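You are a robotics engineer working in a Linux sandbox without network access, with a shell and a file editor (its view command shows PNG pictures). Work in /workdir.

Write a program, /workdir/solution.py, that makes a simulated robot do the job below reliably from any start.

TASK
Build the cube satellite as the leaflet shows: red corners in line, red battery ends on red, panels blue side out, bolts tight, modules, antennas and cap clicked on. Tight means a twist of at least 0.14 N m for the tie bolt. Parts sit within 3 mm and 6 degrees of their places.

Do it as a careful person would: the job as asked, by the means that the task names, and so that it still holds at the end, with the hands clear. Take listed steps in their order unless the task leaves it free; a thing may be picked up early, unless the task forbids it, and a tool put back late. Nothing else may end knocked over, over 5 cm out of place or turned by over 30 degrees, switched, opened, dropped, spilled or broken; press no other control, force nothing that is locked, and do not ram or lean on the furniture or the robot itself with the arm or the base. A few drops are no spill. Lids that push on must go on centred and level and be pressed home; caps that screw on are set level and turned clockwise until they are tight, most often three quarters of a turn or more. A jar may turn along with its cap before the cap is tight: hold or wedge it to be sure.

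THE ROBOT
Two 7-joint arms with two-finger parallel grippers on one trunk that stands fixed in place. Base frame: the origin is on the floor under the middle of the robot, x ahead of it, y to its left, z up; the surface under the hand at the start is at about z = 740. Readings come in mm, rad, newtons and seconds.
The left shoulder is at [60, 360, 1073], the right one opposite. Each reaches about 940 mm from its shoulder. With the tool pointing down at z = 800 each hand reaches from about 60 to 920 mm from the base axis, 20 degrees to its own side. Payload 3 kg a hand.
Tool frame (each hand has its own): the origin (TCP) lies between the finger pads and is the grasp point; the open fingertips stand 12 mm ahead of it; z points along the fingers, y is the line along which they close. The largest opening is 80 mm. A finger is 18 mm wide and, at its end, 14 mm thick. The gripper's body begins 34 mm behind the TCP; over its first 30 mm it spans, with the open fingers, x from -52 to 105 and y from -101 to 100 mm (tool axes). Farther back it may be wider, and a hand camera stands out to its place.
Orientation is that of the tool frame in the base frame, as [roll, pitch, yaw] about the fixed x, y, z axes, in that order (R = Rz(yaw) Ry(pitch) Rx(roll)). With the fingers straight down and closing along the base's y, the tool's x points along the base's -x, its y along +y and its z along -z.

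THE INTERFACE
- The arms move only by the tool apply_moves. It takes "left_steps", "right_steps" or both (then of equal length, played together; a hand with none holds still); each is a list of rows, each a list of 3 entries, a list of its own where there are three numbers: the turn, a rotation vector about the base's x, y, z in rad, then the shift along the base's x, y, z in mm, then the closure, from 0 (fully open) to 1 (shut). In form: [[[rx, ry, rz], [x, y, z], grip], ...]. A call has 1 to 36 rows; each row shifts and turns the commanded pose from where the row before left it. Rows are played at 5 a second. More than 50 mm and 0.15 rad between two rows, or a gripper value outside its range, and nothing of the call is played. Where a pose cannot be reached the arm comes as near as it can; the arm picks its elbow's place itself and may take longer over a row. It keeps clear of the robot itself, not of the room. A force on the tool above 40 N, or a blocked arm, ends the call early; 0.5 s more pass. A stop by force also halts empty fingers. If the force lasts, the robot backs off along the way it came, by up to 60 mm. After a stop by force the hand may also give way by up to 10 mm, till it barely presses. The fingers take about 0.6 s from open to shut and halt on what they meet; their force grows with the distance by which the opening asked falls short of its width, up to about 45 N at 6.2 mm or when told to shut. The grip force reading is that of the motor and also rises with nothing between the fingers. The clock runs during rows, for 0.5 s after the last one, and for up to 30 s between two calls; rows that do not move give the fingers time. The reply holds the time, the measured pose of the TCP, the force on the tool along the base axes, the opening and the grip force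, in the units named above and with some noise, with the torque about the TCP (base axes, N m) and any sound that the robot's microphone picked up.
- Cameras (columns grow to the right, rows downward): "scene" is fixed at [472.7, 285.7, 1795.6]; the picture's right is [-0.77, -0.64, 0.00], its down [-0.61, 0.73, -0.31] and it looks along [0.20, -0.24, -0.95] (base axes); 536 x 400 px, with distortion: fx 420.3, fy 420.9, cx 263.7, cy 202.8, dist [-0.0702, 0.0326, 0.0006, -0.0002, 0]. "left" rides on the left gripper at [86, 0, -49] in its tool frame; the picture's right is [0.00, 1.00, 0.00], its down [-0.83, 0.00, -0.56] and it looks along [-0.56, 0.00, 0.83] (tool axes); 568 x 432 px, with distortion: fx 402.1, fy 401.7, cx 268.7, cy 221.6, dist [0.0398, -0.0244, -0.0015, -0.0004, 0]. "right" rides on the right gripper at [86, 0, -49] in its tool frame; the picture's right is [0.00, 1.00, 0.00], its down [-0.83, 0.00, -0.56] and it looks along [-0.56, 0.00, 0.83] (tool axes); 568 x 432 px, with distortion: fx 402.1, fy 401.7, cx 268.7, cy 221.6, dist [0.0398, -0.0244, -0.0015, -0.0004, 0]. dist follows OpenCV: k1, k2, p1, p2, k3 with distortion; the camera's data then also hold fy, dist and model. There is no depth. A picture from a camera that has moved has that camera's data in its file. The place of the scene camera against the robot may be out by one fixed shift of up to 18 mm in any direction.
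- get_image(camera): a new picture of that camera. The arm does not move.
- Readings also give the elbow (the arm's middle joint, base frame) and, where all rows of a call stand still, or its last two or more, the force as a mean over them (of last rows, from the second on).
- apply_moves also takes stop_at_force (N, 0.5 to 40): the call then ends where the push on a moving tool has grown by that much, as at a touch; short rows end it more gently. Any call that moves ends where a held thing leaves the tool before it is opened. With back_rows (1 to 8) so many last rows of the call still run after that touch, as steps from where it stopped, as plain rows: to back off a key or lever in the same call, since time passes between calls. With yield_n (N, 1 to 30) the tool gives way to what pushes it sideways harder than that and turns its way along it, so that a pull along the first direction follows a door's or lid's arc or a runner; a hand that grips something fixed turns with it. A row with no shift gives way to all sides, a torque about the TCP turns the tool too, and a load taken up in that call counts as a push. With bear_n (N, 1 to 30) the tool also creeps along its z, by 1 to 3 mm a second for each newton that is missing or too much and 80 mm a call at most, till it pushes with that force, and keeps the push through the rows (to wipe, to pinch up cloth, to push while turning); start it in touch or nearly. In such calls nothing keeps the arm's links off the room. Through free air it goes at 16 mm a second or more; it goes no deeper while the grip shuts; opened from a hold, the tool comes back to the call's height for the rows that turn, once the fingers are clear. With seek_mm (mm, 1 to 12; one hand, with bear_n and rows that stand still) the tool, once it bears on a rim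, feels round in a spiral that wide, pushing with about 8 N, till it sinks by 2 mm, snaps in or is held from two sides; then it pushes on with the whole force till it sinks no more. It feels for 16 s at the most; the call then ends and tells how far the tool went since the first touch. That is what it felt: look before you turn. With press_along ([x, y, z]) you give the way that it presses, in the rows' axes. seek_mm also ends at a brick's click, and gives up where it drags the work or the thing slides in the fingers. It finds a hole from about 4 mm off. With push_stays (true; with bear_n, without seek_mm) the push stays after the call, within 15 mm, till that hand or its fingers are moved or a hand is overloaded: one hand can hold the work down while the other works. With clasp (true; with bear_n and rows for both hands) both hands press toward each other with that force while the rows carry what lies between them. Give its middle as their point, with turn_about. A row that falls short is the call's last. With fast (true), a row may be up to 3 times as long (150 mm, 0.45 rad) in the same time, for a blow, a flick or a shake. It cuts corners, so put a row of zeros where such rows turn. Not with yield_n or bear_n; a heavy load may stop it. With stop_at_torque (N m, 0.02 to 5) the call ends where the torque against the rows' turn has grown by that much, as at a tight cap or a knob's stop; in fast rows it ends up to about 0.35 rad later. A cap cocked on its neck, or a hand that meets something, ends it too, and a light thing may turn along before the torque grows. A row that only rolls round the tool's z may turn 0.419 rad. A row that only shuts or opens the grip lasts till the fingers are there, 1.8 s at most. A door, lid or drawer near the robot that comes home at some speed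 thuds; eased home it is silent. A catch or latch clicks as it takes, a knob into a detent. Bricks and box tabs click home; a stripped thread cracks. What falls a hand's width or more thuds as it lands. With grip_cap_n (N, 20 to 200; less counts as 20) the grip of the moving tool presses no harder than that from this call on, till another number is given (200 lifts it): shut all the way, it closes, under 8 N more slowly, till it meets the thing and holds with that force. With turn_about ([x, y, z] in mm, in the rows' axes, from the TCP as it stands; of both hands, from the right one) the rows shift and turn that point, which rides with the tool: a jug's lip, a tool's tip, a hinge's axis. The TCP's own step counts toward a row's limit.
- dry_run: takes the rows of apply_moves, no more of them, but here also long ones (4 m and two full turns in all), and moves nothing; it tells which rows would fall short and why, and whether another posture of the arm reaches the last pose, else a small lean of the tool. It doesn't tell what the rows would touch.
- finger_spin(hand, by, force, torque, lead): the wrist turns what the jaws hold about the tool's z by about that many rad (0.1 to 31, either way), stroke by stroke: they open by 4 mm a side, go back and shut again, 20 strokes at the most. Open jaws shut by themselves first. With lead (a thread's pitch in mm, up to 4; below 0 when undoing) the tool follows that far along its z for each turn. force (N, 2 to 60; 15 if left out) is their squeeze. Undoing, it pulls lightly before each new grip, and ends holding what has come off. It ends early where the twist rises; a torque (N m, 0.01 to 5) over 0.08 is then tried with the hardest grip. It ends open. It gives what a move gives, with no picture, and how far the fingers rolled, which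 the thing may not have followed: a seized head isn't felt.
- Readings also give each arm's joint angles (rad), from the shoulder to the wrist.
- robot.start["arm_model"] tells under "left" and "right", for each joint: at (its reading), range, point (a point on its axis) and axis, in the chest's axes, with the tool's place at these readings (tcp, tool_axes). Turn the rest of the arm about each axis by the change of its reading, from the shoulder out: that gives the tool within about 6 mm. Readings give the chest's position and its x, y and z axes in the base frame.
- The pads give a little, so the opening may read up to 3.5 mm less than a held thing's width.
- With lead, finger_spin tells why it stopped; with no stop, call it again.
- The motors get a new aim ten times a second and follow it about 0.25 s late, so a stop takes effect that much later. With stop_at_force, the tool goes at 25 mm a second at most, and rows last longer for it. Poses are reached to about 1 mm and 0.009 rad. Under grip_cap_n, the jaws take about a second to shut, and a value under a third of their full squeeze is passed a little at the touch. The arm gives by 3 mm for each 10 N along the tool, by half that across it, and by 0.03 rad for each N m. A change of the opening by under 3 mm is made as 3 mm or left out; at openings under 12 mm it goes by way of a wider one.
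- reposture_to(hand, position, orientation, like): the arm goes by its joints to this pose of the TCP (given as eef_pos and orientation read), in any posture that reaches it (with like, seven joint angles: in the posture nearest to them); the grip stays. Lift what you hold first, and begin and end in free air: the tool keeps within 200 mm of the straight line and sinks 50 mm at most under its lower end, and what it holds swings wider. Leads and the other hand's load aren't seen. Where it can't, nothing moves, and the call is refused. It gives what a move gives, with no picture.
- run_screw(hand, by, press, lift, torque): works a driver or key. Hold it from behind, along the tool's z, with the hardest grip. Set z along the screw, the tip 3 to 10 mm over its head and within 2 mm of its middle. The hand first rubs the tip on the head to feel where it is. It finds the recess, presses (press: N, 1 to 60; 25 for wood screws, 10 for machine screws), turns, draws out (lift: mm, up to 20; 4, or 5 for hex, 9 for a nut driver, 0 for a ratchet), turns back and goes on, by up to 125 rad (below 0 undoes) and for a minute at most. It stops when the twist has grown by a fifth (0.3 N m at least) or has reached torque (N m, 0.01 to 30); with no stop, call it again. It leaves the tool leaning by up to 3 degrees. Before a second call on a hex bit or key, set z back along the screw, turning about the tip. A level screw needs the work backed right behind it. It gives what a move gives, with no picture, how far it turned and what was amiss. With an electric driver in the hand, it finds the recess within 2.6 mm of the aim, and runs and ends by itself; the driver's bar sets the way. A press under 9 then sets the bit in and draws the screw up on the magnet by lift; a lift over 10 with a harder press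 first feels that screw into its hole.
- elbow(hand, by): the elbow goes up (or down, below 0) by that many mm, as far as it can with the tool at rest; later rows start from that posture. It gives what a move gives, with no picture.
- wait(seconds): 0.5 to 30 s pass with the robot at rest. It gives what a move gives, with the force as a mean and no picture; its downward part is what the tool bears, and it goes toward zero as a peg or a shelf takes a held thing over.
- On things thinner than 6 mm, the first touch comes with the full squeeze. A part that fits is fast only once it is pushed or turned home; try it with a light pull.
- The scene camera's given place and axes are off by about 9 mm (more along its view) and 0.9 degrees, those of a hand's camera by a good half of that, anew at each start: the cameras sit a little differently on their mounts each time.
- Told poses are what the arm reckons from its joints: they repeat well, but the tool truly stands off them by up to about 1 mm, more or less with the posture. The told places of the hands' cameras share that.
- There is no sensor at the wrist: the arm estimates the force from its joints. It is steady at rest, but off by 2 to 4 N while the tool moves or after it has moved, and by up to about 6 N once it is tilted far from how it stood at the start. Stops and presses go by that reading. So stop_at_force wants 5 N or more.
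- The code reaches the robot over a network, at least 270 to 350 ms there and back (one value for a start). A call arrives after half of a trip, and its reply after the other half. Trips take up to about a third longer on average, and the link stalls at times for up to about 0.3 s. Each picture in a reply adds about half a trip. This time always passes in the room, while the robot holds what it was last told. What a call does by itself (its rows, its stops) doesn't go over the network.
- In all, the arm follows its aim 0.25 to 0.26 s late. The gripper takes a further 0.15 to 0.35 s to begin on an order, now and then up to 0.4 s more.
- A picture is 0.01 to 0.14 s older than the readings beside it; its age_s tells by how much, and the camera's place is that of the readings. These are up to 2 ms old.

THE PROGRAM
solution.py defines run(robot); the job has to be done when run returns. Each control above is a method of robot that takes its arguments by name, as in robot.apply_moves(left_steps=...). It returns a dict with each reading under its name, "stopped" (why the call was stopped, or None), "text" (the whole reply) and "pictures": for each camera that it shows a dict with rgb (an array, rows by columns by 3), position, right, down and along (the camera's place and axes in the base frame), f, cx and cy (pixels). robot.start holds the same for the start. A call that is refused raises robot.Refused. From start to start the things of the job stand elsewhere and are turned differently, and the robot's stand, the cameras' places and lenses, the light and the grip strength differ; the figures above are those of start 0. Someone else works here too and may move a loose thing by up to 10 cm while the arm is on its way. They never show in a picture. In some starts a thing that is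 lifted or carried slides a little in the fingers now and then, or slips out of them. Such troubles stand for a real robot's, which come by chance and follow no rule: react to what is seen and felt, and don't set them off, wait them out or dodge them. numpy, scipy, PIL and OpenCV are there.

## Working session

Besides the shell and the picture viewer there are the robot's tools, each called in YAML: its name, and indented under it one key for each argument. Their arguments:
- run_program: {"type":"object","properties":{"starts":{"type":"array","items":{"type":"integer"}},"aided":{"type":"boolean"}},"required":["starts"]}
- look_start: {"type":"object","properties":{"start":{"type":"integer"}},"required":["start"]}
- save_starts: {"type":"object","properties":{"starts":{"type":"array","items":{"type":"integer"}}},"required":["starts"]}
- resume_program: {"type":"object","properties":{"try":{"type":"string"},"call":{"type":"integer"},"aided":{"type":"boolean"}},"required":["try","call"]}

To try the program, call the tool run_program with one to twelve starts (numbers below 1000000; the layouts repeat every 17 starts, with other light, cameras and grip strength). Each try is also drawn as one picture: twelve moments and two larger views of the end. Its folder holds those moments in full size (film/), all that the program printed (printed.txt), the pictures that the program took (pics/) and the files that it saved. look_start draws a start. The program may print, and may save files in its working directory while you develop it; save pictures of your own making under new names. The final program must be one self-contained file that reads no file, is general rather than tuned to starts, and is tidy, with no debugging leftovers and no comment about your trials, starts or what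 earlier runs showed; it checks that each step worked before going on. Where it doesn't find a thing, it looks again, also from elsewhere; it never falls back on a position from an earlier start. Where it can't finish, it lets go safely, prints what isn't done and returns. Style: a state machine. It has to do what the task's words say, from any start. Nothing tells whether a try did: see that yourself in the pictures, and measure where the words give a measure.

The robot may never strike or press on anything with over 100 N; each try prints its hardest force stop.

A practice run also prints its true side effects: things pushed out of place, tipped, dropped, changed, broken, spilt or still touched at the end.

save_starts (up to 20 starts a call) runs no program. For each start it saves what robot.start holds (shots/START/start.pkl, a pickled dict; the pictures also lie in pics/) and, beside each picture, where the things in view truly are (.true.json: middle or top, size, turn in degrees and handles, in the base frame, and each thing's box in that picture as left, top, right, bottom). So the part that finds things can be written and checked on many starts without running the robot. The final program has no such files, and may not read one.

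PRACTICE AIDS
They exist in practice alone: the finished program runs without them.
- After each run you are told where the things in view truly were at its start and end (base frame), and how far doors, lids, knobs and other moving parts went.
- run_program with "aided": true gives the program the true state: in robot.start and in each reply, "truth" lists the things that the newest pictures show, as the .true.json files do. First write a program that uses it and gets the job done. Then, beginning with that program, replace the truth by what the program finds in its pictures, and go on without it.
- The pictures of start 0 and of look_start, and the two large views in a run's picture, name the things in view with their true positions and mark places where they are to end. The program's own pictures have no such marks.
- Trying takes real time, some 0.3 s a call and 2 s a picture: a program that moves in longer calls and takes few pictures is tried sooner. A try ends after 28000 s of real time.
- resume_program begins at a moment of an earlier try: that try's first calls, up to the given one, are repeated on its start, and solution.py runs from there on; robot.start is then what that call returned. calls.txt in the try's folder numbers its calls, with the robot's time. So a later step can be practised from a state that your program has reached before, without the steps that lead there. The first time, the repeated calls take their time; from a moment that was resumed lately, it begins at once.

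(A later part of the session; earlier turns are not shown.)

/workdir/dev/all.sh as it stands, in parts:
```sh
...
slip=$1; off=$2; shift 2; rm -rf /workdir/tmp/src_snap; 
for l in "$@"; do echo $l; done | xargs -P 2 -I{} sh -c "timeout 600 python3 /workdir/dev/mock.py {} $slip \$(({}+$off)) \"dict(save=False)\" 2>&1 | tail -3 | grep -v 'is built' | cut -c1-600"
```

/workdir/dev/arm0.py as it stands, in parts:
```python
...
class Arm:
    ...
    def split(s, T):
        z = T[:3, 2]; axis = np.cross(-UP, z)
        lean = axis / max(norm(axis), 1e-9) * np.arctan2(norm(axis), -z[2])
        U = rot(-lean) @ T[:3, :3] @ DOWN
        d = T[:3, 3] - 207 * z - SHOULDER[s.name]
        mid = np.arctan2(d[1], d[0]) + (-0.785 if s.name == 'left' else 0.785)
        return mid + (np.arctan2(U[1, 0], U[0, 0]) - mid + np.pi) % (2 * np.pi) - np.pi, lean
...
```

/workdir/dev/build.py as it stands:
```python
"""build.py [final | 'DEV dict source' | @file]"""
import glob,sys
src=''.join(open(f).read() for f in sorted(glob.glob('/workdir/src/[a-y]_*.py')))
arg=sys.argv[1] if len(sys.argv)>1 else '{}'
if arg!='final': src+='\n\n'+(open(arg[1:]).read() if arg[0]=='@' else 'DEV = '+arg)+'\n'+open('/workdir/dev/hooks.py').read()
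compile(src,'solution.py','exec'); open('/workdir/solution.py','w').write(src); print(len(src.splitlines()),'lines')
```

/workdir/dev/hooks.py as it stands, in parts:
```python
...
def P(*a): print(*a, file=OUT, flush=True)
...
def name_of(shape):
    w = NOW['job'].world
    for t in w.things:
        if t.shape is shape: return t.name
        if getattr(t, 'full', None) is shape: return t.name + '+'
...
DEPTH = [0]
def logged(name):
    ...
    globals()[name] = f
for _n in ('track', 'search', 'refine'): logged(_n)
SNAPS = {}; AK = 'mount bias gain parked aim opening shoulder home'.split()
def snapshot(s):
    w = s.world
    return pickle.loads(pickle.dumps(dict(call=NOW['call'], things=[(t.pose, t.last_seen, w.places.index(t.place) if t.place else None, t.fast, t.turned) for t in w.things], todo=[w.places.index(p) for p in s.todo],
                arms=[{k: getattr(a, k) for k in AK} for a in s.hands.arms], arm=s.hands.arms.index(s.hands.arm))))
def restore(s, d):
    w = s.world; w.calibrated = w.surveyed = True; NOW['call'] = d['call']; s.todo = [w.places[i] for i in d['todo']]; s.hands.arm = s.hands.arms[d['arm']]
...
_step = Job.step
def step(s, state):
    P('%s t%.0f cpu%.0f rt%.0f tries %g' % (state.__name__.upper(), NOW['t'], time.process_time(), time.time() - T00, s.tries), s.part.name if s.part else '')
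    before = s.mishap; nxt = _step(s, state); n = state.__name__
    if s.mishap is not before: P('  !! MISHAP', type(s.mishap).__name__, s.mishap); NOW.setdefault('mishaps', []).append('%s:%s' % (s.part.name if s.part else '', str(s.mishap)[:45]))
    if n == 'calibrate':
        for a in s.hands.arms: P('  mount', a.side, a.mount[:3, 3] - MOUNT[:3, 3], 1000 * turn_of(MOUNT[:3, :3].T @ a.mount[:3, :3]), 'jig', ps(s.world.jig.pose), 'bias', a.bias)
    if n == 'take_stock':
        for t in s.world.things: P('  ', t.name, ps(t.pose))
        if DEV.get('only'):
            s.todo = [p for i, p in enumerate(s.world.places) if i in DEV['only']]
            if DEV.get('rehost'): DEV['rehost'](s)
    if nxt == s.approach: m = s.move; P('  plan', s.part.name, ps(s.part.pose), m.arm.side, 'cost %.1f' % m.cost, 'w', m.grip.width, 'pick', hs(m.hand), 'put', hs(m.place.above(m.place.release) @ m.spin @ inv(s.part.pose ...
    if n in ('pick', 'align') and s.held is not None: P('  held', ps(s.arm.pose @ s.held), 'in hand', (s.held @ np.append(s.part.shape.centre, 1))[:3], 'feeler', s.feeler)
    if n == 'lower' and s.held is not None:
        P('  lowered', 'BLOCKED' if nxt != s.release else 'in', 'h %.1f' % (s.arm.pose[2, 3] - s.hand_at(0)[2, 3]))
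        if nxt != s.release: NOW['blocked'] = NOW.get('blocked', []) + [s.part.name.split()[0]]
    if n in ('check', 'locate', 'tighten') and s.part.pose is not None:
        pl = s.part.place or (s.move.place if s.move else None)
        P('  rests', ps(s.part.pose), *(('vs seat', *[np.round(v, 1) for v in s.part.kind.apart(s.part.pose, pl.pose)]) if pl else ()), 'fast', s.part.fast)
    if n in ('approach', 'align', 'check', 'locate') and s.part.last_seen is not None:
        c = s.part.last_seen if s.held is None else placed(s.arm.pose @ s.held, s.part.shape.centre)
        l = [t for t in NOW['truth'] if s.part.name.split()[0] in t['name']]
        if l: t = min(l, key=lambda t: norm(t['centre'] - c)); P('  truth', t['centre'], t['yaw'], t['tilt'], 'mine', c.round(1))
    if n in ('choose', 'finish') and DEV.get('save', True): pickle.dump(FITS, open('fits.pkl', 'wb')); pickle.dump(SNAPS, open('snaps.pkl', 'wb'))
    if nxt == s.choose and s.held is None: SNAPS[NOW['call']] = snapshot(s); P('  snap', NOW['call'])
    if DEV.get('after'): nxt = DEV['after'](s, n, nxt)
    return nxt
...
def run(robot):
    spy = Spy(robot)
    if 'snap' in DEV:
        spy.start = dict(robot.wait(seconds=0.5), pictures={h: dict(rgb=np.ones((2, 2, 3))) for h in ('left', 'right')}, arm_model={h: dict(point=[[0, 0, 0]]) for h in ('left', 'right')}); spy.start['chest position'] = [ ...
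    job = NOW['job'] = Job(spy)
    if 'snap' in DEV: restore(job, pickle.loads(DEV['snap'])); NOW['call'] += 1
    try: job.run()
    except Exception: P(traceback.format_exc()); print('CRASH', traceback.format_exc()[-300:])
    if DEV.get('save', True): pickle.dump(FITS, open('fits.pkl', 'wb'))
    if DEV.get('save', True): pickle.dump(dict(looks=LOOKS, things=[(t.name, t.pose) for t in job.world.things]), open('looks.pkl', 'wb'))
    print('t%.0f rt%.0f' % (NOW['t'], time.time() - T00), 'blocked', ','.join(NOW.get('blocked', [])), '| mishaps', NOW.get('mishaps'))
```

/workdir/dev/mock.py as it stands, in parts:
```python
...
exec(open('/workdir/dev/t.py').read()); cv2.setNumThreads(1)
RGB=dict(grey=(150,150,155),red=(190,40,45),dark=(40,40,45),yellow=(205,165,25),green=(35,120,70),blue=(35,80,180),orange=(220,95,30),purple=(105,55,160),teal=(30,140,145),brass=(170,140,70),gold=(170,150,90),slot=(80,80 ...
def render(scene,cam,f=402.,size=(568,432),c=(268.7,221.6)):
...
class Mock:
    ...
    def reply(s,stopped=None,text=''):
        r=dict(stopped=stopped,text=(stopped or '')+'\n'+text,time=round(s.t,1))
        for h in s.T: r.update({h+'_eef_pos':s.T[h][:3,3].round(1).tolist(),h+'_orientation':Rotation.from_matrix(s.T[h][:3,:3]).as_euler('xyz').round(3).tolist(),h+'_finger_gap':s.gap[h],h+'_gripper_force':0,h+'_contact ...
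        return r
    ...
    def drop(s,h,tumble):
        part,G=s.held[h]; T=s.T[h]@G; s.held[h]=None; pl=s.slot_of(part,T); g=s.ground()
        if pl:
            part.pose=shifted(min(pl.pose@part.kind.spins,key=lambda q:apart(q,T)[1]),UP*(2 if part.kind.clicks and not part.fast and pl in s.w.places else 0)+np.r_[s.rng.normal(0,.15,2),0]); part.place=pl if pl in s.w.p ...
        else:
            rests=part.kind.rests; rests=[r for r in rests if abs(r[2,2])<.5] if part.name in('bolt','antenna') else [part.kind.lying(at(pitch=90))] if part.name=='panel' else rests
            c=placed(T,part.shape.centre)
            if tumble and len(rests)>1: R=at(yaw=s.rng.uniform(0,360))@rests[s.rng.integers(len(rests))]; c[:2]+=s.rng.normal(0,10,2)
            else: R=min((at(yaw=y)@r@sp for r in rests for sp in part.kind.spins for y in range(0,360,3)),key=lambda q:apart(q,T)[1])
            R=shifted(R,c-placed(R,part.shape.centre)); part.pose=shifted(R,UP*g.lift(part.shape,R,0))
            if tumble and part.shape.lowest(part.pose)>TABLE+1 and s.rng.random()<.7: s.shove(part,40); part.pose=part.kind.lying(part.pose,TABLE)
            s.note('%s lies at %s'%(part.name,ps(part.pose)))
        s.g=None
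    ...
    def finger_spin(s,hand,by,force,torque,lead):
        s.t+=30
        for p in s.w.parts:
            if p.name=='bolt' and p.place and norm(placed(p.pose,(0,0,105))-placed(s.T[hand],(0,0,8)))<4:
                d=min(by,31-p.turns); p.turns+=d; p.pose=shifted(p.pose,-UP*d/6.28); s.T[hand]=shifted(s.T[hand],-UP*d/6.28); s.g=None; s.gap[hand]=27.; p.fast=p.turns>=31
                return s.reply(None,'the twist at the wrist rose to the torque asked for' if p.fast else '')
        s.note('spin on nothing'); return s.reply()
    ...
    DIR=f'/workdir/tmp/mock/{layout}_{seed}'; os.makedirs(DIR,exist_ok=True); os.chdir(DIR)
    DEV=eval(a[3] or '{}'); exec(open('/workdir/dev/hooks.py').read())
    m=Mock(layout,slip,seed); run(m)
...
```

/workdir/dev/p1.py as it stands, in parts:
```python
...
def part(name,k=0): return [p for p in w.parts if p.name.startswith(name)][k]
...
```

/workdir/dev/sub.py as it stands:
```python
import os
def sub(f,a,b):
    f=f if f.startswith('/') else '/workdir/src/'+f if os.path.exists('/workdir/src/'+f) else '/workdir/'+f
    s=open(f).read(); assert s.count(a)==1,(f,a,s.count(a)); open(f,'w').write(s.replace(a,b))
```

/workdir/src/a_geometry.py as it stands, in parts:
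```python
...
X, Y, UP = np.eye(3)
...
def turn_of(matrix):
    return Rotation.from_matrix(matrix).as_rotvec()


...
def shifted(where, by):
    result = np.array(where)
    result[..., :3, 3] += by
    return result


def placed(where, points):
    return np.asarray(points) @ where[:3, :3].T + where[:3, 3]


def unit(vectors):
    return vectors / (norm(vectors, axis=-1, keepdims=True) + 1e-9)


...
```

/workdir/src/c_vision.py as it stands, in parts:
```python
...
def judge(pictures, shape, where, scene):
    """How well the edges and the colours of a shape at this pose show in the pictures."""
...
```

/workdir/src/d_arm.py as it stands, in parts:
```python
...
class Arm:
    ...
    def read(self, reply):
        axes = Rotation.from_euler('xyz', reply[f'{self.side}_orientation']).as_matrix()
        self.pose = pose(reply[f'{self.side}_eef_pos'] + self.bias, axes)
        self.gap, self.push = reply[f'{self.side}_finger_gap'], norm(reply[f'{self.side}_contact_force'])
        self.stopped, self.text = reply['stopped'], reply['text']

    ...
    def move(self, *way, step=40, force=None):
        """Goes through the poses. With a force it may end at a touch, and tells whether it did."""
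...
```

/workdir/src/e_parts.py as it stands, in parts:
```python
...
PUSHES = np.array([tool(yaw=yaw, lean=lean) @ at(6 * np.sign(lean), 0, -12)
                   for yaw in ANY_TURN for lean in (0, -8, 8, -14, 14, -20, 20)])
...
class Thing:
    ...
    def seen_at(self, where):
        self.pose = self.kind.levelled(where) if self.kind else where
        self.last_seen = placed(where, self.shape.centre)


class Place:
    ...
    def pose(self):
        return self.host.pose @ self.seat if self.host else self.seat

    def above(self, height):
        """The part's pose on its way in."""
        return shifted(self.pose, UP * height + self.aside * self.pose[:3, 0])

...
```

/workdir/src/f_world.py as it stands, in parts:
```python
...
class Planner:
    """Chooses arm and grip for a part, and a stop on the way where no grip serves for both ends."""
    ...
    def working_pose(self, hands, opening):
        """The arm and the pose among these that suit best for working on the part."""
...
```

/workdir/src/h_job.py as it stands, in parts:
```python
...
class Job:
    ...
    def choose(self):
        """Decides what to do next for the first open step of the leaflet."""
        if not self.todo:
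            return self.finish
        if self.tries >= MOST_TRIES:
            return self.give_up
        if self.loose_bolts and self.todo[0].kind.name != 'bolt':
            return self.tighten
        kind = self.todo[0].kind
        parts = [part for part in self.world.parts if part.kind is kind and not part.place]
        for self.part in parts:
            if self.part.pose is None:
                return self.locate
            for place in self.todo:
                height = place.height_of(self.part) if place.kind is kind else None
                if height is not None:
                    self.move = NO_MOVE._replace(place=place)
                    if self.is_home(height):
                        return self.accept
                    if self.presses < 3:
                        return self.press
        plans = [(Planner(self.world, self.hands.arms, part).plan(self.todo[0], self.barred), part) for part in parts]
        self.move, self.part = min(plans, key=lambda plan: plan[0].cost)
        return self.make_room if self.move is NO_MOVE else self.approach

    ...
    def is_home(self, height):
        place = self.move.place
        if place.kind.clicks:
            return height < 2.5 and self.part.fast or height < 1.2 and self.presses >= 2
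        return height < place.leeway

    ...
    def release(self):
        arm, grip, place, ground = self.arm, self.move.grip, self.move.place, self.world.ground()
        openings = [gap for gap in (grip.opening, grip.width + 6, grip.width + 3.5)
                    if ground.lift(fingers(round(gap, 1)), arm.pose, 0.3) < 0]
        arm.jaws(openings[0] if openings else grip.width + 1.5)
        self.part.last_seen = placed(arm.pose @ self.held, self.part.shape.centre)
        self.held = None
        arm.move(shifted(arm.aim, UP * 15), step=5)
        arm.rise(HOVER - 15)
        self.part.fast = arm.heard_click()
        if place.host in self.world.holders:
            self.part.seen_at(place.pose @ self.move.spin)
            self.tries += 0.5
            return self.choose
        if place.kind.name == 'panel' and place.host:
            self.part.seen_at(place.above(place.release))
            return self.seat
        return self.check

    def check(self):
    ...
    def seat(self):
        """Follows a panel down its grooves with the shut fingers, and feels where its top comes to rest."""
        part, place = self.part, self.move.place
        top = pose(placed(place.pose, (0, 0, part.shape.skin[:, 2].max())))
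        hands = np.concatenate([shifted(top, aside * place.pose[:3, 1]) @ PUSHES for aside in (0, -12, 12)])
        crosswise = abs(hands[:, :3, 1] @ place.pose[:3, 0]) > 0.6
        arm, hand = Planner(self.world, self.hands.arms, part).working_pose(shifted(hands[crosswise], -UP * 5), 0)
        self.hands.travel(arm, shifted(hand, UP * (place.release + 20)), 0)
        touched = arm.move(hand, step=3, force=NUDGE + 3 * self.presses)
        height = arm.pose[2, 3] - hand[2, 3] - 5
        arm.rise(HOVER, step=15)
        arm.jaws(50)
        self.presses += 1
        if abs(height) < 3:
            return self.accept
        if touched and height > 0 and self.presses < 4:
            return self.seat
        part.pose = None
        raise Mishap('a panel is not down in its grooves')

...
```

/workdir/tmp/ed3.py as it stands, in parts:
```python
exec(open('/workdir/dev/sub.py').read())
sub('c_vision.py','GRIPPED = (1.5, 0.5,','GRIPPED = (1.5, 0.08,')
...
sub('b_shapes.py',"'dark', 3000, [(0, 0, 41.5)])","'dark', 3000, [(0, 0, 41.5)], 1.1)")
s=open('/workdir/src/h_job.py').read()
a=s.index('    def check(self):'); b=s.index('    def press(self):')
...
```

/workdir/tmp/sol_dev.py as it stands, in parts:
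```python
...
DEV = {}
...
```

```bash
cd /workdir; python3 - <<'E'
exec(open('/workdir/dev/sub.py').read())
sub('h_job.py','''        if place.host in self.world.holders:
            self.part.seen_at(place.pose @ self.move.spin)
            self.tries += 0.5
            return self.choose
        if place.kind.name == 'panel' and place.host:
            self.part.seen_at(place.above(place.release))
            return self.seat
        return self.check
''','''        if place.host in self.world.holders or place.host and place.kind.name == 'panel':
            self.part.seen_at(place.pose @ self.move.spin)
            self.tries += 0.5
            return self.choose
        return self.check
''')
sub('h_job.py','''                    if self.is_home(height):
                        return self.accept
                    if self.presses < 3:
                        return self.press
''','''                    if kind.name == 'panel':
                        return self.seat
                    if self.is_home(height):
                        return self.accept
                    if self.presses < 3:
                        return self.press
''')
sub('h_job.py','''        top = pose(placed(place.pose, (0, 0, part.shape.skin[:, 2].max())))
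        hands = np.concatenate([shifted(top, aside * place.pose[:3, 1]) @ PUSHES for aside in (0, -12, 12)])
        crosswise = abs(hands[:, :3, 1] @ place.pose[:3, 0]) > 0.6
        arm, hand = Planner(self.world, self.hands.arms, part).working_pose(shifted(hands[crosswise], -UP * 5), 0)
''','''        below_top = part.shape.skin[:, 2].max() - 5
        hands = np.concatenate([pose(placed(place.pose, (-5, y, below_top))) @ PUSHES for y in (0, -12, 12)])
        crosswise = abs(hands[:, :3, 1] @ place.pose[:3, 0]) > 0.6
        arm, hand = Planner(self.world, self.hands.arms, part).working_pose(hands[crosswise], 0)
''')
s=open('dev/mock.py').read()
s=s.replace("slot=(80,80,85))","slot=(80,80,85),thread=(200,200,200))").replace("d=min(by,31-p.turns); p.turns+=d; p.pose=shifted(p.pose,-UP*d/6.28); s.T[hand]=shifted(s.T[hand],-UP*d/6.28)","d=min(by,31-p.turns); p.turns+=d; p.pose=shifted(p.pose,-UP*d/7.85); s.T[hand]=shifted(s.T[hand],-UP*d/7.85)").replace("s.reply(None,'the twist at the wrist rose to the torque asked for' if p.fast else '')","s.reply(None,'fingers rolled: %.2f\\n'%d+('the twist at the wrist rose to the torque asked for' if p.fast else ''))")
s=s.replace("UP*(2 if part.kind.clicks and not part.fast and pl in s.w.places else 0)+","UP*(2 if part.kind.clicks and not part.fast and pl in s.w.places else 4 if part.name=='bolt' and pl in s.w.places else 0)+")
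open('dev/mock.py','w').write(s)
h=open('dev/hooks.py').read()
h=h.replace("for _n in ('track', 'search', 'refine'): logged(_n)","""for _n in ('track', 'search', 'refine'): logged(_n)
_in_fingers = in_fingers
def in_fingers(pictures, shape, expected, scene):
    DEPTH[0] += 1; t = time.process_time(); r = _in_fingers(pictures, shape, expected, scene); DEPTH[0] -= 1
    g = judge(pictures, shape, r, []); h = pictures[0].hand; c = unit(h[:3, 1] * (1, 1, 0)); fr = pose(h[:3, 3], np.transpose([np.cross(c, UP), c, UP])); L = inv(fr) @ r @ inv(expected) @ fr
    P('    [%d] track %s inhand d%s a%s e%.2f n%d %.1fs' % (len(FITS), name_of(shape), L[:3, 3].round(1), np.degrees(turn_of(L[:3, :3])).round(1), g.edges, g.count, time.process_time() - t))
    FITS.append(dict(f='track', pics=[dict(p.info, camera=p.camera, hand=p.hand) for p in pictures], shape=name_of(shape), where=expected, scene=[], fits=[tuple(g)])); return r""")
h=h.replace("""    if n == 'lower' and s.held is not None:
""","""    if n == 'seat': P('  seat ->', getattr(nxt, '__name__', None))
    if n == 'lower' and s.held is not None:
""")
h=h.replace("""if nxt != s.release: NOW['blocked'] = NOW.get('blocked', []) + [s.part.name.split()[0]]""","""if nxt != s.release: b = NOW.setdefault('blocked', {}); k = s.part.name.split()[0]; b[k] = b.get(k, 0) + 1""")
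h=h.replace("""','.join(NOW.get('blocked', []))""","NOW.get('blocked')").replace("NOW.get('mishaps'))","dict(__import__('collections').Counter(NOW.get('mishaps', []))))")
open('dev/hooks.py','w').write(h)
E
cat dev/all.sh; time dev/all.sh 0 0 2 7 13 5
```

```text
#!/bin/bash
# all.sh slip seedoffset layouts...
slip=$1; off=$2; shift 2; rm -rf /workdir/tmp/src_snap; 
for l in "$@"; do echo $l; done | xargs -P 2 -I{} sh -c "timeout 600 python3 /workdir/dev/mock.py {} $slip \$(({}+$off)) \"dict(save=False)\" 2>&1 | tail -3 | grep -v 'is built' | cut -c1-600"
t1163 rt78 blocked None | mishaps {}
2 2 undone [] []
t1171 rt79 blocked None | mishaps {}
7 7 undone [] []
t1218 rt108 blocked {'orange': 4, 'purple': 3} | mishaps {}
5 5 undone [] []
t1182 rt113 blocked None | mishaps {}
13 13 undone [] []
real	3m13.109s
user	5m51.626s
sys	0m2.226s
```

```bash
cd /workdir; python3 - <<'E'
h=open('dev/hooks.py').read()
h=h.replace("    before = s.mishap; nxt = _step(s, state)","    if state == s.tighten and DEV.get('notight'):\n        for b in s.loose_bolts: b.fast = True; b.seen_at(shifted(b.pose, 4 * UP))\n        return s.choose\n    before = s.mishap; nxt = _step(s, state)")
open('dev/hooks.py','w').write(h)
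E
python3 dev/build.py "dict(notight=True)"
```

```text
1958 lines
```

run_program:
  starts: [0,1,2,4,7,8,10,11,12,13]
  aided: true

```text
start 0: the program ran to its end; ended at 420 s after 188 calls; force stops 0; side effects: none; picture: runs/030_start0/film.png
truly, at the start (base frame, mm): yellow battery deck middle [623.0, 272.0, 757.0], turned -95.0 degrees; green computer deck middle [648.0, 419.0, 757.0], turned -77.0 degrees; blue radio deck middle [795.0, 279.0, 757.0], turned -98.0 degrees; top plate middle [797.0, 415.0, 751.0], turned -91.0 degrees; battery cell middle [609.0, -70.0, 755.0], turned -90.0 degrees; battery cell middle [651.0, -70.0, 755.0], turned -90.0 degrees; solar panel middle [820.0, -124.0, 785.0], turned -90.0 degrees; solar panel middle [820.0, -216.0, 785.0], turned -90.0 degrees; solar panel middle [868.0, -124.0, 785.0], turned -90.0 degrees; solar panel middle [870.0, -216.0, 785.0], turned -90.0 degrees; orange plug in module middle [688.0, -165.0, 750.0], turned -87.0 degrees; purple plug in module middle [618.0, -215.0, 750.0], turned -113.0 degrees; tie bolt middle [730.0, -50.0, 800.0], turned -90.0 degrees; tie bolt middle [730.0, -94.0, 800.0], turned -90.0 degrees; tie bolt middle [730.0, -138.0, 800.0], turned -90.0 degrees; tie bolt middle [730.0, -182.0, 800.0], turned -90.0 degrees
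truly, at the end (base frame, mm): yellow battery deck middle [770.0, 100.0, 779.0], turned -90.0 degrees; green computer deck middle [771.0, 100.0, 807.0], turned -90.0 degrees; blue radio deck middle [795.0, 279.0, 757.0], turned -98.0 degrees; top plate middle [797.0, 415.0, 751.0], turned -91.0 degrees; battery cell middle [799.0, 99.0, 774.0], turned -90.0 degrees; solar panel middle [820.0, -124.0, 785.0], turned -90.0 degrees; solar panel middle [820.0, -216.0, 785.0], turned -90.0 degrees; solar panel middle [868.0, -124.0, 785.0], turned -90.0 degrees; solar panel middle [870.0, -216.0, 785.0], turned -90.0 degrees; orange plug in module middle [688.0, -165.0, 750.0], turned -87.0 degrees; purple plug in module middle [618.0, -215.0, 750.0], turned -113.0 degrees; tie bolt middle [730.0, -50.0, 800.0], turned -90.0 degrees; tie bolt middle [730.0, -94.0, 800.0], turned -90.0 degrees; tie bolt middle [730.0, -138.0, 800.0], turned -90.0 degrees; tie bolt middle [730.0, -182.0, 800.0], turned -90.0 degrees; whip antenna middle [730.0, -245.0, 783.0], turned -90.0 degrees
Stopped: no grip takes the orange module to its place
Not done: orange module, blue deck, purple module, panel, panel, panel, panel, top plate, bolt, bolt, bolt, bolt, cap, antenna, antenna
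t419 rt755 blocked None | mishaps {'orange module:no grip takes the orange module to its place': 8}

start 1: the program ran to its end; ended at 743 s after 366 calls; force stops 1, the hardest at 40 N; side effects: none; picture: runs/030_start1/film.png
truly, at the start (base frame, mm): yellow battery deck middle [636.0, 279.0, 757.0], turned -73.0 degrees; green computer deck middle [681.0, 480.0, 757.0], turned -121.0 degrees; blue radio deck middle [779.0, 287.0, 757.0], turned -112.0 degrees; top plate middle [837.0, 447.0, 751.0], turned -87.0 degrees; battery cell middle [609.0, -70.0, 755.0], turned -90.0 degrees; battery cell middle [651.0, -70.0, 755.0], turned -90.0 degrees; solar panel middle [820.0, -124.0, 785.0], turned -90.0 degrees; solar panel middle [820.0, -216.0, 785.0], turned -90.0 degrees; solar panel middle [868.0, -124.0, 785.0], turned -90.0 degrees; solar panel middle [870.0, -216.0, 785.0], turned -90.0 degrees; orange plug in module middle [663.0, -137.0, 750.0], turned -62.0 degrees; purple plug in module middle [643.0, -191.0, 750.0], turned -75.0 degrees; tie bolt middle [730.0, -50.0, 800.0], turned -90.0 degrees; tie bolt middle [730.0, -94.0, 800.0], turned -90.0 degrees; tie bolt middle [730.0, -138.0, 800.0], turned -90.0 degrees; tie bolt middle [730.0, -182.0, 800.0], turned -90.0 degrees
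truly, at the end (base frame, mm): yellow battery deck middle [770.0, 100.0, 779.0], turned -90.0 degrees; green computer deck middle [770.0, 100.0, 807.0], turned -90.0 degrees; blue radio deck middle [770.0, 100.0, 835.0], turned -90.0 degrees; top plate middle [837.0, 447.0, 751.0], turned -87.0 degrees; battery cell middle [741.0, 99.0, 774.0], turned -90.0 degrees; solar panel middle [816.0, 100.0, 803.0], turned 90.0 degrees; solar panel middle [770.0, 146.0, 803.0], turned -180.0 degrees; solar panel middle [923.0, -125.0, 743.0], turned -95.0 degrees; solar panel middle [870.0, -216.0, 785.0], turned -90.0 degrees; orange plug in module middle [744.0, 99.0, 804.0], turned -90.0 degrees; purple plug in module middle [744.0, 99.0, 832.0], turned -90.0 degrees; tie bolt middle [730.0, -50.0, 800.0], turned -90.0 degrees; tie bolt middle [730.0, -94.0, 800.0], turned -90.0 degrees; tie bolt middle [730.0, -138.0, 800.0], turned -90.0 degrees; lens cap middle [660.0, -255.0, 748.0], turned -69.0 degrees
Stopped: the hand did not arrive
Not done: panel, panel, top plate, bolt, bolt, bolt, bolt, cap, antenna, antenna
t743 rt1320 blocked {'purple': 4, 'panel': 3} | mishaps {'panel:the hand did not arrive': 7}

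start 2: the program ran to its end; ended at 424 s after 216 calls; force stops 0; side effects: none; picture: runs/030_start2/film.png
truly, at the start (base frame, mm): yellow battery deck middle [657.0, 238.0, 757.0], turned -68.0 degrees; green computer deck middle [641.0, 462.0, 757.0], turned -70.0 degrees; blue radio deck middle [835.0, 269.0, 757.0], turned -102.0 degrees; top plate middle [798.0, 426.0, 751.0], turned -73.0 degrees; battery cell middle [609.0, -70.0, 755.0], turned -90.0 degrees; battery cell middle [651.0, -70.0, 755.0], turned -90.0 degrees; solar panel middle [820.0, -124.0, 785.0], turned -90.0 degrees; solar panel middle [820.0, -216.0, 785.0], turned -90.0 degrees; solar panel middle [868.0, -124.0, 785.0], turned -90.0 degrees; solar panel middle [870.0, -216.0, 785.0], turned -90.0 degrees; orange plug in module middle [666.0, -190.0, 750.0], turned -108.0 degrees; purple plug in module middle [568.0, -153.0, 750.0], turned -85.0 degrees; tie bolt middle [730.0, -50.0, 800.0], turned -90.0 degrees; tie bolt middle [730.0, -94.0, 800.0], turned -90.0 degrees; tie bolt middle [730.0, -138.0, 800.0], turned -90.0 degrees; tie bolt middle [730.0, -182.0, 800.0], turned -90.0 degrees
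truly, at the end (base frame, mm): yellow battery deck middle [770.0, 100.0, 779.0], turned -90.0 degrees; green computer deck middle [732.0, 109.0, 804.0], turned -103.0 degrees; blue radio deck middle [835.0, 269.0, 757.0], turned -102.0 degrees; top plate middle [798.0, 426.0, 751.0], turned -73.0 degrees; battery cell middle [800.0, 100.0, 774.0], turned -90.0 degrees; solar panel middle [820.0, -124.0, 785.0], turned -90.0 degrees; solar panel middle [820.0, -216.0, 785.0], turned -90.0 degrees; solar panel middle [868.0, -124.0, 785.0], turned -90.0 degrees; solar panel middle [870.0, -216.0, 785.0], turned -90.0 degrees; orange plug in module middle [707.0, 115.0, 802.0], turned -103.0 degrees; purple plug in module middle [568.0, -153.0, 750.0], turned -85.0 degrees; tie bolt middle [730.0, -50.0, 800.0], turned -90.0 degrees; tie bolt middle [730.0, -94.0, 800.0], turned -90.0 degrees; tie bolt middle [730.0, -138.0, 800.0], turned -90.0 degrees; tie bolt middle [730.0, -182.0, 800.0], turned -90.0 degrees; whip antenna middle [730.0, -245.0, 783.0], turned -90.0 degrees
Stopped: the fingers met something above the orange module
Not done: orange module, blue deck, purple module, panel, panel, panel, panel, top plate, bolt, bolt, bolt, bolt, cap, antenna, antenna
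t424 rt797 blocked {'orange': 1} | mishaps {'orange module:the fingers met something above the orange mo': 8}

start 4: the program ran to its end; ended at 1098 s after 506 calls; force stops 0; side effects: none; picture: runs/030_start4/film.png
truly, at the start (base frame, mm): yellow battery deck middle [618.0, 199.0, 757.0], turned -93.0 degrees; green computer deck middle [642.0, 414.0, 757.0], turned -129.0 degrees; blue radio deck middle [822.0, 287.0, 757.0], turned -108.0 degrees; top plate middle [797.0, 463.0, 751.0], turned -102.0 degrees; battery cell middle [609.0, -70.0, 755.0], turned -90.0 degrees; battery cell middle [651.0, -70.0, 755.0], turned -90.0 degrees; solar panel middle [820.0, -124.0, 785.0], turned -90.0 degrees; solar panel middle [820.0, -216.0, 785.0], turned -90.0 degrees; solar panel middle [868.0, -124.0, 785.0], turned -90.0 degrees; solar panel middle [870.0, -216.0, 785.0], turned -90.0 degrees; orange plug in module middle [644.0, -181.0, 750.0], turned -102.0 degrees; purple plug in module middle [577.0, -258.0, 750.0], turned -77.0 degrees; tie bolt middle [730.0, -50.0, 800.0], turned -90.0 degrees; tie bolt middle [730.0, -94.0, 800.0], turned -90.0 degrees; tie bolt middle [730.0, -138.0, 800.0], turned -90.0 degrees; tie bolt middle [730.0, -182.0, 800.0], turned -90.0 degrees
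truly, at the end (base frame, mm): yellow battery deck middle [770.0, 100.0, 779.0], turned -90.0 degrees; green computer deck middle [770.0, 100.0, 807.0], turned -90.0 degrees; blue radio deck middle [770.0, 100.0, 835.0], turned -90.0 degrees; top plate middle [771.0, 100.0, 857.0], turned -90.0 degrees; solar panel middle [771.0, 146.0, 803.0], turned 180.0 degrees; solar panel middle [724.0, 100.0, 803.0], turned -90.0 degrees; tie bolt middle [813.0, 143.0, 817.0], turned 91.0 degrees; tie bolt middle [813.0, 57.0, 817.0], turned -75.0 degrees; tie bolt middle [727.0, 143.0, 817.0], turned 120.0 degrees; tie bolt middle [727.0, 57.0, 817.0], turned 60.0 degrees; whip antenna middle [734.0, 100.0, 890.0], turned 120.0 degrees; whip antenna middle [808.0, 100.0, 890.0], turned 135.0 degrees; lens cap middle [771.0, 100.0, 864.0], turned 89.0 degrees
The satellite is built.
t1098 rt2096 blocked {'orange': 1, 'panel': 3} | mishaps {}

start 7: the program ran to its end; ended at 551 s after 242 calls; force stops 0; side effects: none; picture: runs/030_start7/film.png
truly, at the start (base frame, mm): yellow battery deck middle [660.0, 298.0, 757.0], turned -66.0 degrees; green computer deck middle [673.0, 433.0, 757.0], turned -91.0 degrees; blue radio deck middle [871.0, 262.0, 757.0], turned -83.0 degrees; top plate middle [852.0, 421.0, 751.0], turned -113.0 degrees; battery cell middle [609.0, -70.0, 755.0], turned -90.0 degrees; battery cell middle [652.0, -66.0, 755.0], turned -90.0 degrees; solar panel middle [820.0, -124.0, 785.0], turned -90.0 degrees; solar panel middle [820.0, -216.0, 785.0], turned -90.0 degrees; solar panel middle [868.0, -124.0, 785.0], turned -90.0 degrees; solar panel middle [870.0, -216.0, 785.0], turned -90.0 degrees; orange plug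 in module middle [644.0, -183.0, 750.0], turned -90.0 degrees; purple plug in module middle [600.0, -231.0, 750.0], turned -111.0 degrees; tie bolt middle [730.0, -50.0, 800.0], turned -90.0 degrees; tie bolt middle [730.0, -94.0, 800.0], turned -90.0 degrees; tie bolt middle [730.0, -138.0, 800.0], turned -90.0 degrees; tie bolt middle [730.0, -182.0, 800.0], turned -90.0 degrees
truly, at the end (base frame, mm): yellow battery deck middle [770.0, 100.0, 779.0], turned -90.0 degrees; green computer deck middle [750.0, 100.0, 809.0], turned -90.0 degrees; blue radio deck middle [871.0, 262.0, 757.0], turned -83.0 degrees; top plate middle [852.0, 421.0, 751.0], turned -113.0 degrees; battery cell middle [799.0, 100.0, 774.0], turned -90.0 degrees; solar panel middle [820.0, -124.0, 785.0], turned -90.0 degrees; solar panel middle [820.0, -216.0, 785.0], turned -90.0 degrees; solar panel middle [868.0, -124.0, 785.0], turned -90.0 degrees; solar panel middle [870.0, -216.0, 785.0], turned -90.0 degrees; orange plug in module middle [725.0, 99.0, 805.0], turned -90.0 degrees; purple plug in module middle [600.0, -231.0, 750.0], turned -111.0 degrees; tie bolt middle [730.0, -50.0, 800.0], turned -90.0 degrees; tie bolt middle [730.0, -94.0, 800.0], turned -90.0 degrees; tie bolt middle [730.0, -138.0, 800.0], turned -90.0 degrees; tie bolt middle [730.0, -182.0, 800.0], turned -90.0 degrees; whip antenna middle [730.0, -245.0, 783.0], turned -90.0 degrees
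Stopped: no grip takes the orange module to its place
Not done: orange module, blue deck, purple module, panel, panel, panel, panel, top plate, bolt, bolt, bolt, bolt, cap, antenna, antenna
t551 rt993 blocked None | mishaps {':the cradle is not where it seemed': 1, 'orange module:no grip takes the orange module to its place': 8}

start 8: the program ran to its end; ended at 585 s after 259 calls; force stops 0; side effects: none; picture: runs/030_start8/film.png
truly, at the start (base frame, mm): yellow battery deck middle [651.0, 302.0, 757.0], turned -92.0 degrees; green computer deck middle [646.0, 447.0, 757.0], turned -88.0 degrees; blue radio deck middle [789.0, 280.0, 757.0], turned -81.0 degrees; top plate middle [844.0, 417.0, 751.0], turned -109.0 degrees; battery cell middle [609.0, -70.0, 755.0], turned -90.0 degrees; battery cell middle [651.0, -70.0, 755.0], turned -90.0 degrees; solar panel middle [820.0, -124.0, 785.0], turned -90.0 degrees; solar panel middle [820.0, -216.0, 785.0], turned -90.0 degrees; solar panel middle [868.0, -124.0, 785.0], turned -90.0 degrees; solar panel middle [870.0, -216.0, 785.0], turned -90.0 degrees; orange plug in module middle [663.0, -194.0, 750.0], turned -70.0 degrees; purple plug in module middle [616.0, -194.0, 750.0], turned -118.0 degrees; tie bolt middle [730.0, -50.0, 800.0], turned -90.0 degrees; tie bolt middle [730.0, -94.0, 800.0], turned -90.0 degrees; tie bolt middle [730.0, -138.0, 800.0], turned -90.0 degrees; tie bolt middle [730.0, -182.0, 800.0], turned -90.0 degrees
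truly, at the end (base frame, mm): yellow battery deck middle [770.0, 100.0, 779.0], turned -90.0 degrees; green computer deck middle [646.0, 447.0, 757.0], turned -88.0 degrees; blue radio deck middle [789.0, 280.0, 757.0], turned -81.0 degrees; top plate middle [844.0, 417.0, 751.0], turned -109.0 degrees; battery cell middle [700.0, 6.0, 749.0], turned 10.0 degrees; battery cell middle [695.0, -34.0, 749.0], turned -122.0 degrees; solar panel middle [820.0, -124.0, 785.0], turned -90.0 degrees; solar panel middle [820.0, -216.0, 785.0], turned -90.0 degrees; solar panel middle [868.0, -124.0, 785.0], turned -90.0 degrees; solar panel middle [870.0, -216.0, 785.0], turned -90.0 degrees; orange plug in module middle [663.0, -194.0, 750.0], turned -70.0 degrees; purple plug in module middle [616.0, -194.0, 750.0], turned -118.0 degrees; tie bolt middle [730.0, -50.0, 800.0], turned -90.0 degrees; tie bolt middle [730.0, -94.0, 800.0], turned -90.0 degrees; tie bolt middle [730.0, -138.0, 800.0], turned -90.0 degrees; tie bolt middle [730.0, -182.0, 800.0], turned -90.0 degrees
Stopped: the cell is not in sight
Not done: cell, cell, green deck, orange module, blue deck, purple module, panel, panel, panel, panel, top plate, bolt, bolt, bolt, bolt, cap, antenna, antenna
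t585 rt941 blocked None | mishaps {'cell:stopped in row 10 (left hand): the held thing': 1, 'cell:stopped in row 6 (left hand): the held thing ': 1, 'cell:the cell is not in sight': 2}

start 10: the program ran to its end; ended at 361 s after 174 calls; force stops 0; side effects: none; picture: runs/030_start10/film.png
truly, at the start (base frame, mm): yellow battery deck middle [656.0, 300.0, 757.0], turned -74.0 degrees; green computer deck middle [682.0, 449.0, 757.0], turned -98.0 degrees; blue radio deck middle [872.0, 267.0, 757.0], turned -78.0 degrees; top plate middle [822.0, 429.0, 751.0], turned -117.0 degrees; battery cell middle [609.0, -70.0, 755.0], turned -90.0 degrees; battery cell middle [651.0, -69.0, 755.0], turned -88.0 degrees; solar panel middle [820.0, -124.0, 785.0], turned -90.0 degrees; solar panel middle [820.0, -216.0, 785.0], turned -90.0 degrees; solar panel middle [868.0, -124.0, 785.0], turned -90.0 degrees; solar panel middle [870.0, -216.0, 785.0], turned -90.0 degrees; orange plug in module middle [682.0, -180.0, 750.0], turned -76.0 degrees; purple plug in module middle [632.0, -183.0, 750.0], turned -90.0 degrees; tie bolt middle [730.0, -50.0, 800.0], turned -90.0 degrees; tie bolt middle [730.0, -94.0, 800.0], turned -90.0 degrees; tie bolt middle [730.0, -138.0, 800.0], turned -90.0 degrees; tie bolt middle [730.0, -182.0, 800.0], turned -90.0 degrees
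truly, at the end (base frame, mm): yellow battery deck middle [770.0, 100.0, 779.0], turned -90.0 degrees; green computer deck middle [770.0, 101.0, 807.0], turned -90.0 degrees; blue radio deck middle [872.0, 267.0, 757.0], turned -78.0 degrees; top plate middle [920.0, 422.0, 751.0], turned -117.0 degrees; solar panel middle [820.0, -124.0, 785.0], turned -90.0 degrees; solar panel middle [820.0, -216.0, 785.0], turned -90.0 degrees; solar panel middle [868.0, -124.0, 785.0], turned -90.0 degrees; solar panel middle [870.0, -216.0, 785.0], turned -90.0 degrees; orange plug in module middle [747.0, 100.0, 805.0], turned -90.0 degrees; purple plug in module middle [632.0, -183.0, 750.0], turned -90.0 degrees; tie bolt middle [730.0, -138.0, 800.0], turned -90.0 degrees; tie bolt middle [730.0, -182.0, 800.0], turned -90.0 degrees; whip antenna middle [730.0, -245.0, 783.0], turned -90.0 degrees; whip antenna middle [730.0, -285.0, 783.0], turned -90.0 degrees; lens cap middle [611.0, -145.0, 748.0], turned -71.0 degrees
Stopped: None
Not done: orange module, blue deck, purple module, panel, panel, panel, panel, top plate, bolt, bolt, bolt, bolt, cap, antenna, antenna
t360 rt669 blocked None | mishaps {}

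start 11: the program ran to its end; ended at 427 s after 199 calls; force stops 0; side effects: none; picture: runs/030_start11/film.png
truly, at the start (base frame, mm): yellow battery deck middle [675.0, 286.0, 757.0], turned -100.0 degrees; green computer deck middle [671.0, 440.0, 757.0], turned -110.0 degrees; blue radio deck middle [882.0, 250.0, 757.0], turned -93.0 degrees; top plate middle [825.0, 467.0, 751.0], turned -63.0 degrees; battery cell middle [609.0, -70.0, 755.0], turned -90.0 degrees; battery cell middle [651.0, -70.0, 755.0], turned -90.0 degrees; solar panel middle [820.0, -124.0, 785.0], turned -90.0 degrees; solar panel middle [820.0, -216.0, 785.0], turned -90.0 degrees; solar panel middle [868.0, -124.0, 785.0], turned -90.0 degrees; solar panel middle [870.0, -216.0, 785.0], turned -90.0 degrees; orange plug in module middle [617.0, -170.0, 750.0], turned -113.0 degrees; purple plug in module middle [660.0, -239.0, 750.0], turned -127.0 degrees; tie bolt middle [730.0, -50.0, 800.0], turned -90.0 degrees; tie bolt middle [730.0, -94.0, 800.0], turned -90.0 degrees; tie bolt middle [730.0, -138.0, 800.0], turned -90.0 degrees; tie bolt middle [730.0, -182.0, 800.0], turned -90.0 degrees
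truly, at the end (base frame, mm): yellow battery deck middle [770.0, 100.0, 779.0], turned -90.0 degrees; green computer deck middle [771.0, 100.0, 807.0], turned -90.0 degrees; blue radio deck middle [882.0, 250.0, 757.0], turned -93.0 degrees; top plate middle [825.0, 467.0, 751.0], turned -63.0 degrees; battery cell middle [741.0, 100.0, 774.0], turned -90.0 degrees; solar panel middle [820.0, -124.0, 785.0], turned -90.0 degrees; solar panel middle [820.0, -216.0, 785.0], turned -90.0 degrees; solar panel middle [868.0, -124.0, 785.0], turned -90.0 degrees; solar panel middle [870.0, -216.0, 785.0], turned -90.0 degrees; orange plug in module middle [645.0, 14.0, 748.0], turned -20.0 degrees; purple plug in module middle [660.0, -239.0, 750.0], turned -127.0 degrees; tie bolt middle [730.0, -50.0, 800.0], turned -90.0 degrees; tie bolt middle [730.0, -138.0, 800.0], turned -90.0 degrees; tie bolt middle [730.0, -182.0, 800.0], turned -90.0 degrees; whip antenna middle [730.0, -245.0, 783.0], turned -90.0 degrees; whip antenna middle [730.0, -285.0, 783.0], turned -90.0 degrees
Stopped: no grip takes the orange module to its place
Not done: orange module, blue deck, purple module, panel, panel, panel, panel, top plate, bolt, bolt, bolt, bolt, cap, antenna, antenna
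t427 rt772 blocked None | mishaps {'orange module:stopped in row 8 (left hand): the held thing ': 1, 'orange module:no grip takes the orange module to its place': 7}

start 12: the program ran to its end; ended at 782 s after 376 calls; force stops 0; side effects: none; picture: runs/030_start12/film.png
truly, at the start (base frame, mm): yellow battery deck middle [681.0, 301.0, 757.0], turned -88.0 degrees; green computer deck middle [642.0, 420.0, 757.0], turned -91.0 degrees; blue radio deck middle [812.0, 276.0, 757.0], turned -90.0 degrees; top plate middle [799.0, 472.0, 751.0], turned -52.0 degrees; battery cell middle [609.0, -70.0, 755.0], turned -90.0 degrees; battery cell middle [651.0, -70.0, 755.0], turned -90.0 degrees; solar panel middle [820.0, -124.0, 785.0], turned -90.0 degrees; solar panel middle [820.0, -216.0, 785.0], turned -90.0 degrees; solar panel middle [868.0, -124.0, 785.0], turned -90.0 degrees; solar panel middle [870.0, -216.0, 785.0], turned -90.0 degrees; orange plug in module middle [676.0, -170.0, 750.0], turned -86.0 degrees; purple plug in module middle [684.0, -237.0, 750.0], turned -126.0 degrees; tie bolt middle [730.0, -50.0, 800.0], turned -90.0 degrees; tie bolt middle [730.0, -94.0, 800.0], turned -90.0 degrees; tie bolt middle [730.0, -138.0, 800.0], turned -90.0 degrees; tie bolt middle [730.0, -182.0, 800.0], turned -90.0 degrees
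truly, at the end (base frame, mm): yellow battery deck middle [770.0, 100.0, 779.0], turned -90.0 degrees; green computer deck middle [771.0, 100.0, 807.0], turned -90.0 degrees; blue radio deck middle [812.0, 276.0, 757.0], turned -90.0 degrees; top plate middle [799.0, 472.0, 751.0], turned -52.0 degrees; solar panel middle [820.0, -124.0, 785.0], turned -90.0 degrees; solar panel middle [820.0, -216.0, 785.0], turned -90.0 degrees; solar panel middle [868.0, -124.0, 785.0], turned -90.0 degrees; solar panel middle [870.0, -216.0, 785.0], turned -90.0 degrees; orange plug in module middle [614.0, -170.0, 748.0], turned 0.0 degrees; purple plug in module middle [684.0, -237.0, 750.0], turned -126.0 degrees; tie bolt middle [730.0, -50.0, 800.0], turned -90.0 degrees; tie bolt middle [730.0, -94.0, 800.0], turned -90.0 degrees; tie bolt middle [730.0, -138.0, 800.0], turned -90.0 degrees; tie bolt middle [730.0, -182.0, 800.0], turned -90.0 degrees; whip antenna middle [730.0, -245.0, 783.0], turned -90.0 degrees; whip antenna middle [730.0, -285.0, 783.0], turned -90.0 degrees
Stopped: the fingers met something above the orange module
Not done: orange module, blue deck, purple module, panel, panel, panel, panel, top plate, bolt, bolt, bolt, bolt, cap, antenna, antenna
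t782 rt1282 blocked None | mishaps {'green deck:the green deck is not where it was': 1, 'orange module:the orange module is not where it was': 1, 'orange module:the fingers met something above the orange mo': 1}

start 13: the program ran to its end; ended at 1115 s after 502 calls; force stops 0; side effects: none; picture: runs/030_start13/film.png
truly, at the start (base frame, mm): yellow battery deck middle [620.0, 245.0, 757.0], turned -87.0 degrees; green computer deck middle [636.0, 376.0, 757.0], turned -107.0 degrees; blue radio deck middle [817.0, 328.0, 757.0], turned -83.0 degrees; top plate middle [860.0, 460.0, 751.0], turned -100.0 degrees; battery cell middle [609.0, -70.0, 755.0], turned -90.0 degrees; battery cell middle [651.0, -70.0, 755.0], turned -90.0 degrees; solar panel middle [820.0, -124.0, 785.0], turned -90.0 degrees; solar panel middle [820.0, -216.0, 785.0], turned -90.0 degrees; solar panel middle [868.0, -124.0, 785.0], turned -90.0 degrees; solar panel middle [870.0, -216.0, 785.0], turned -90.0 degrees; orange plug in module middle [623.0, -183.0, 750.0], turned -58.0 degrees; purple plug in module middle [598.0, -232.0, 750.0], turned -84.0 degrees; tie bolt middle [730.0, -50.0, 800.0], turned -90.0 degrees; tie bolt middle [730.0, -94.0, 800.0], turned -90.0 degrees; tie bolt middle [730.0, -138.0, 800.0], turned -90.0 degrees; tie bolt middle [730.0, -182.0, 800.0], turned -90.0 degrees
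truly, at the end (base frame, mm): yellow battery deck middle [770.0, 100.0, 779.0], turned -90.0 degrees; green computer deck middle [770.0, 99.0, 807.0], turned -90.0 degrees; blue radio deck middle [770.0, 100.0, 835.0], turned -90.0 degrees; top plate middle [770.0, 100.0, 857.0], turned -90.0 degrees; solar panel middle [817.0, 100.0, 803.0], turned 90.0 degrees; solar panel middle [770.0, 53.0, 803.0], turned 0.0 degrees; tie bolt middle [813.0, 143.0, 817.0], turned 91.0 degrees; tie bolt middle [813.0, 57.0, 817.0], turned -76.0 degrees; whip antenna middle [807.0, 100.0, 890.0], turned 135.0 degrees
The satellite is built.
t1115 rt2009 blocked {'antenna': 3} | mishaps {'orange module:stopped in row 11 (left hand): the held thing': 1}
```

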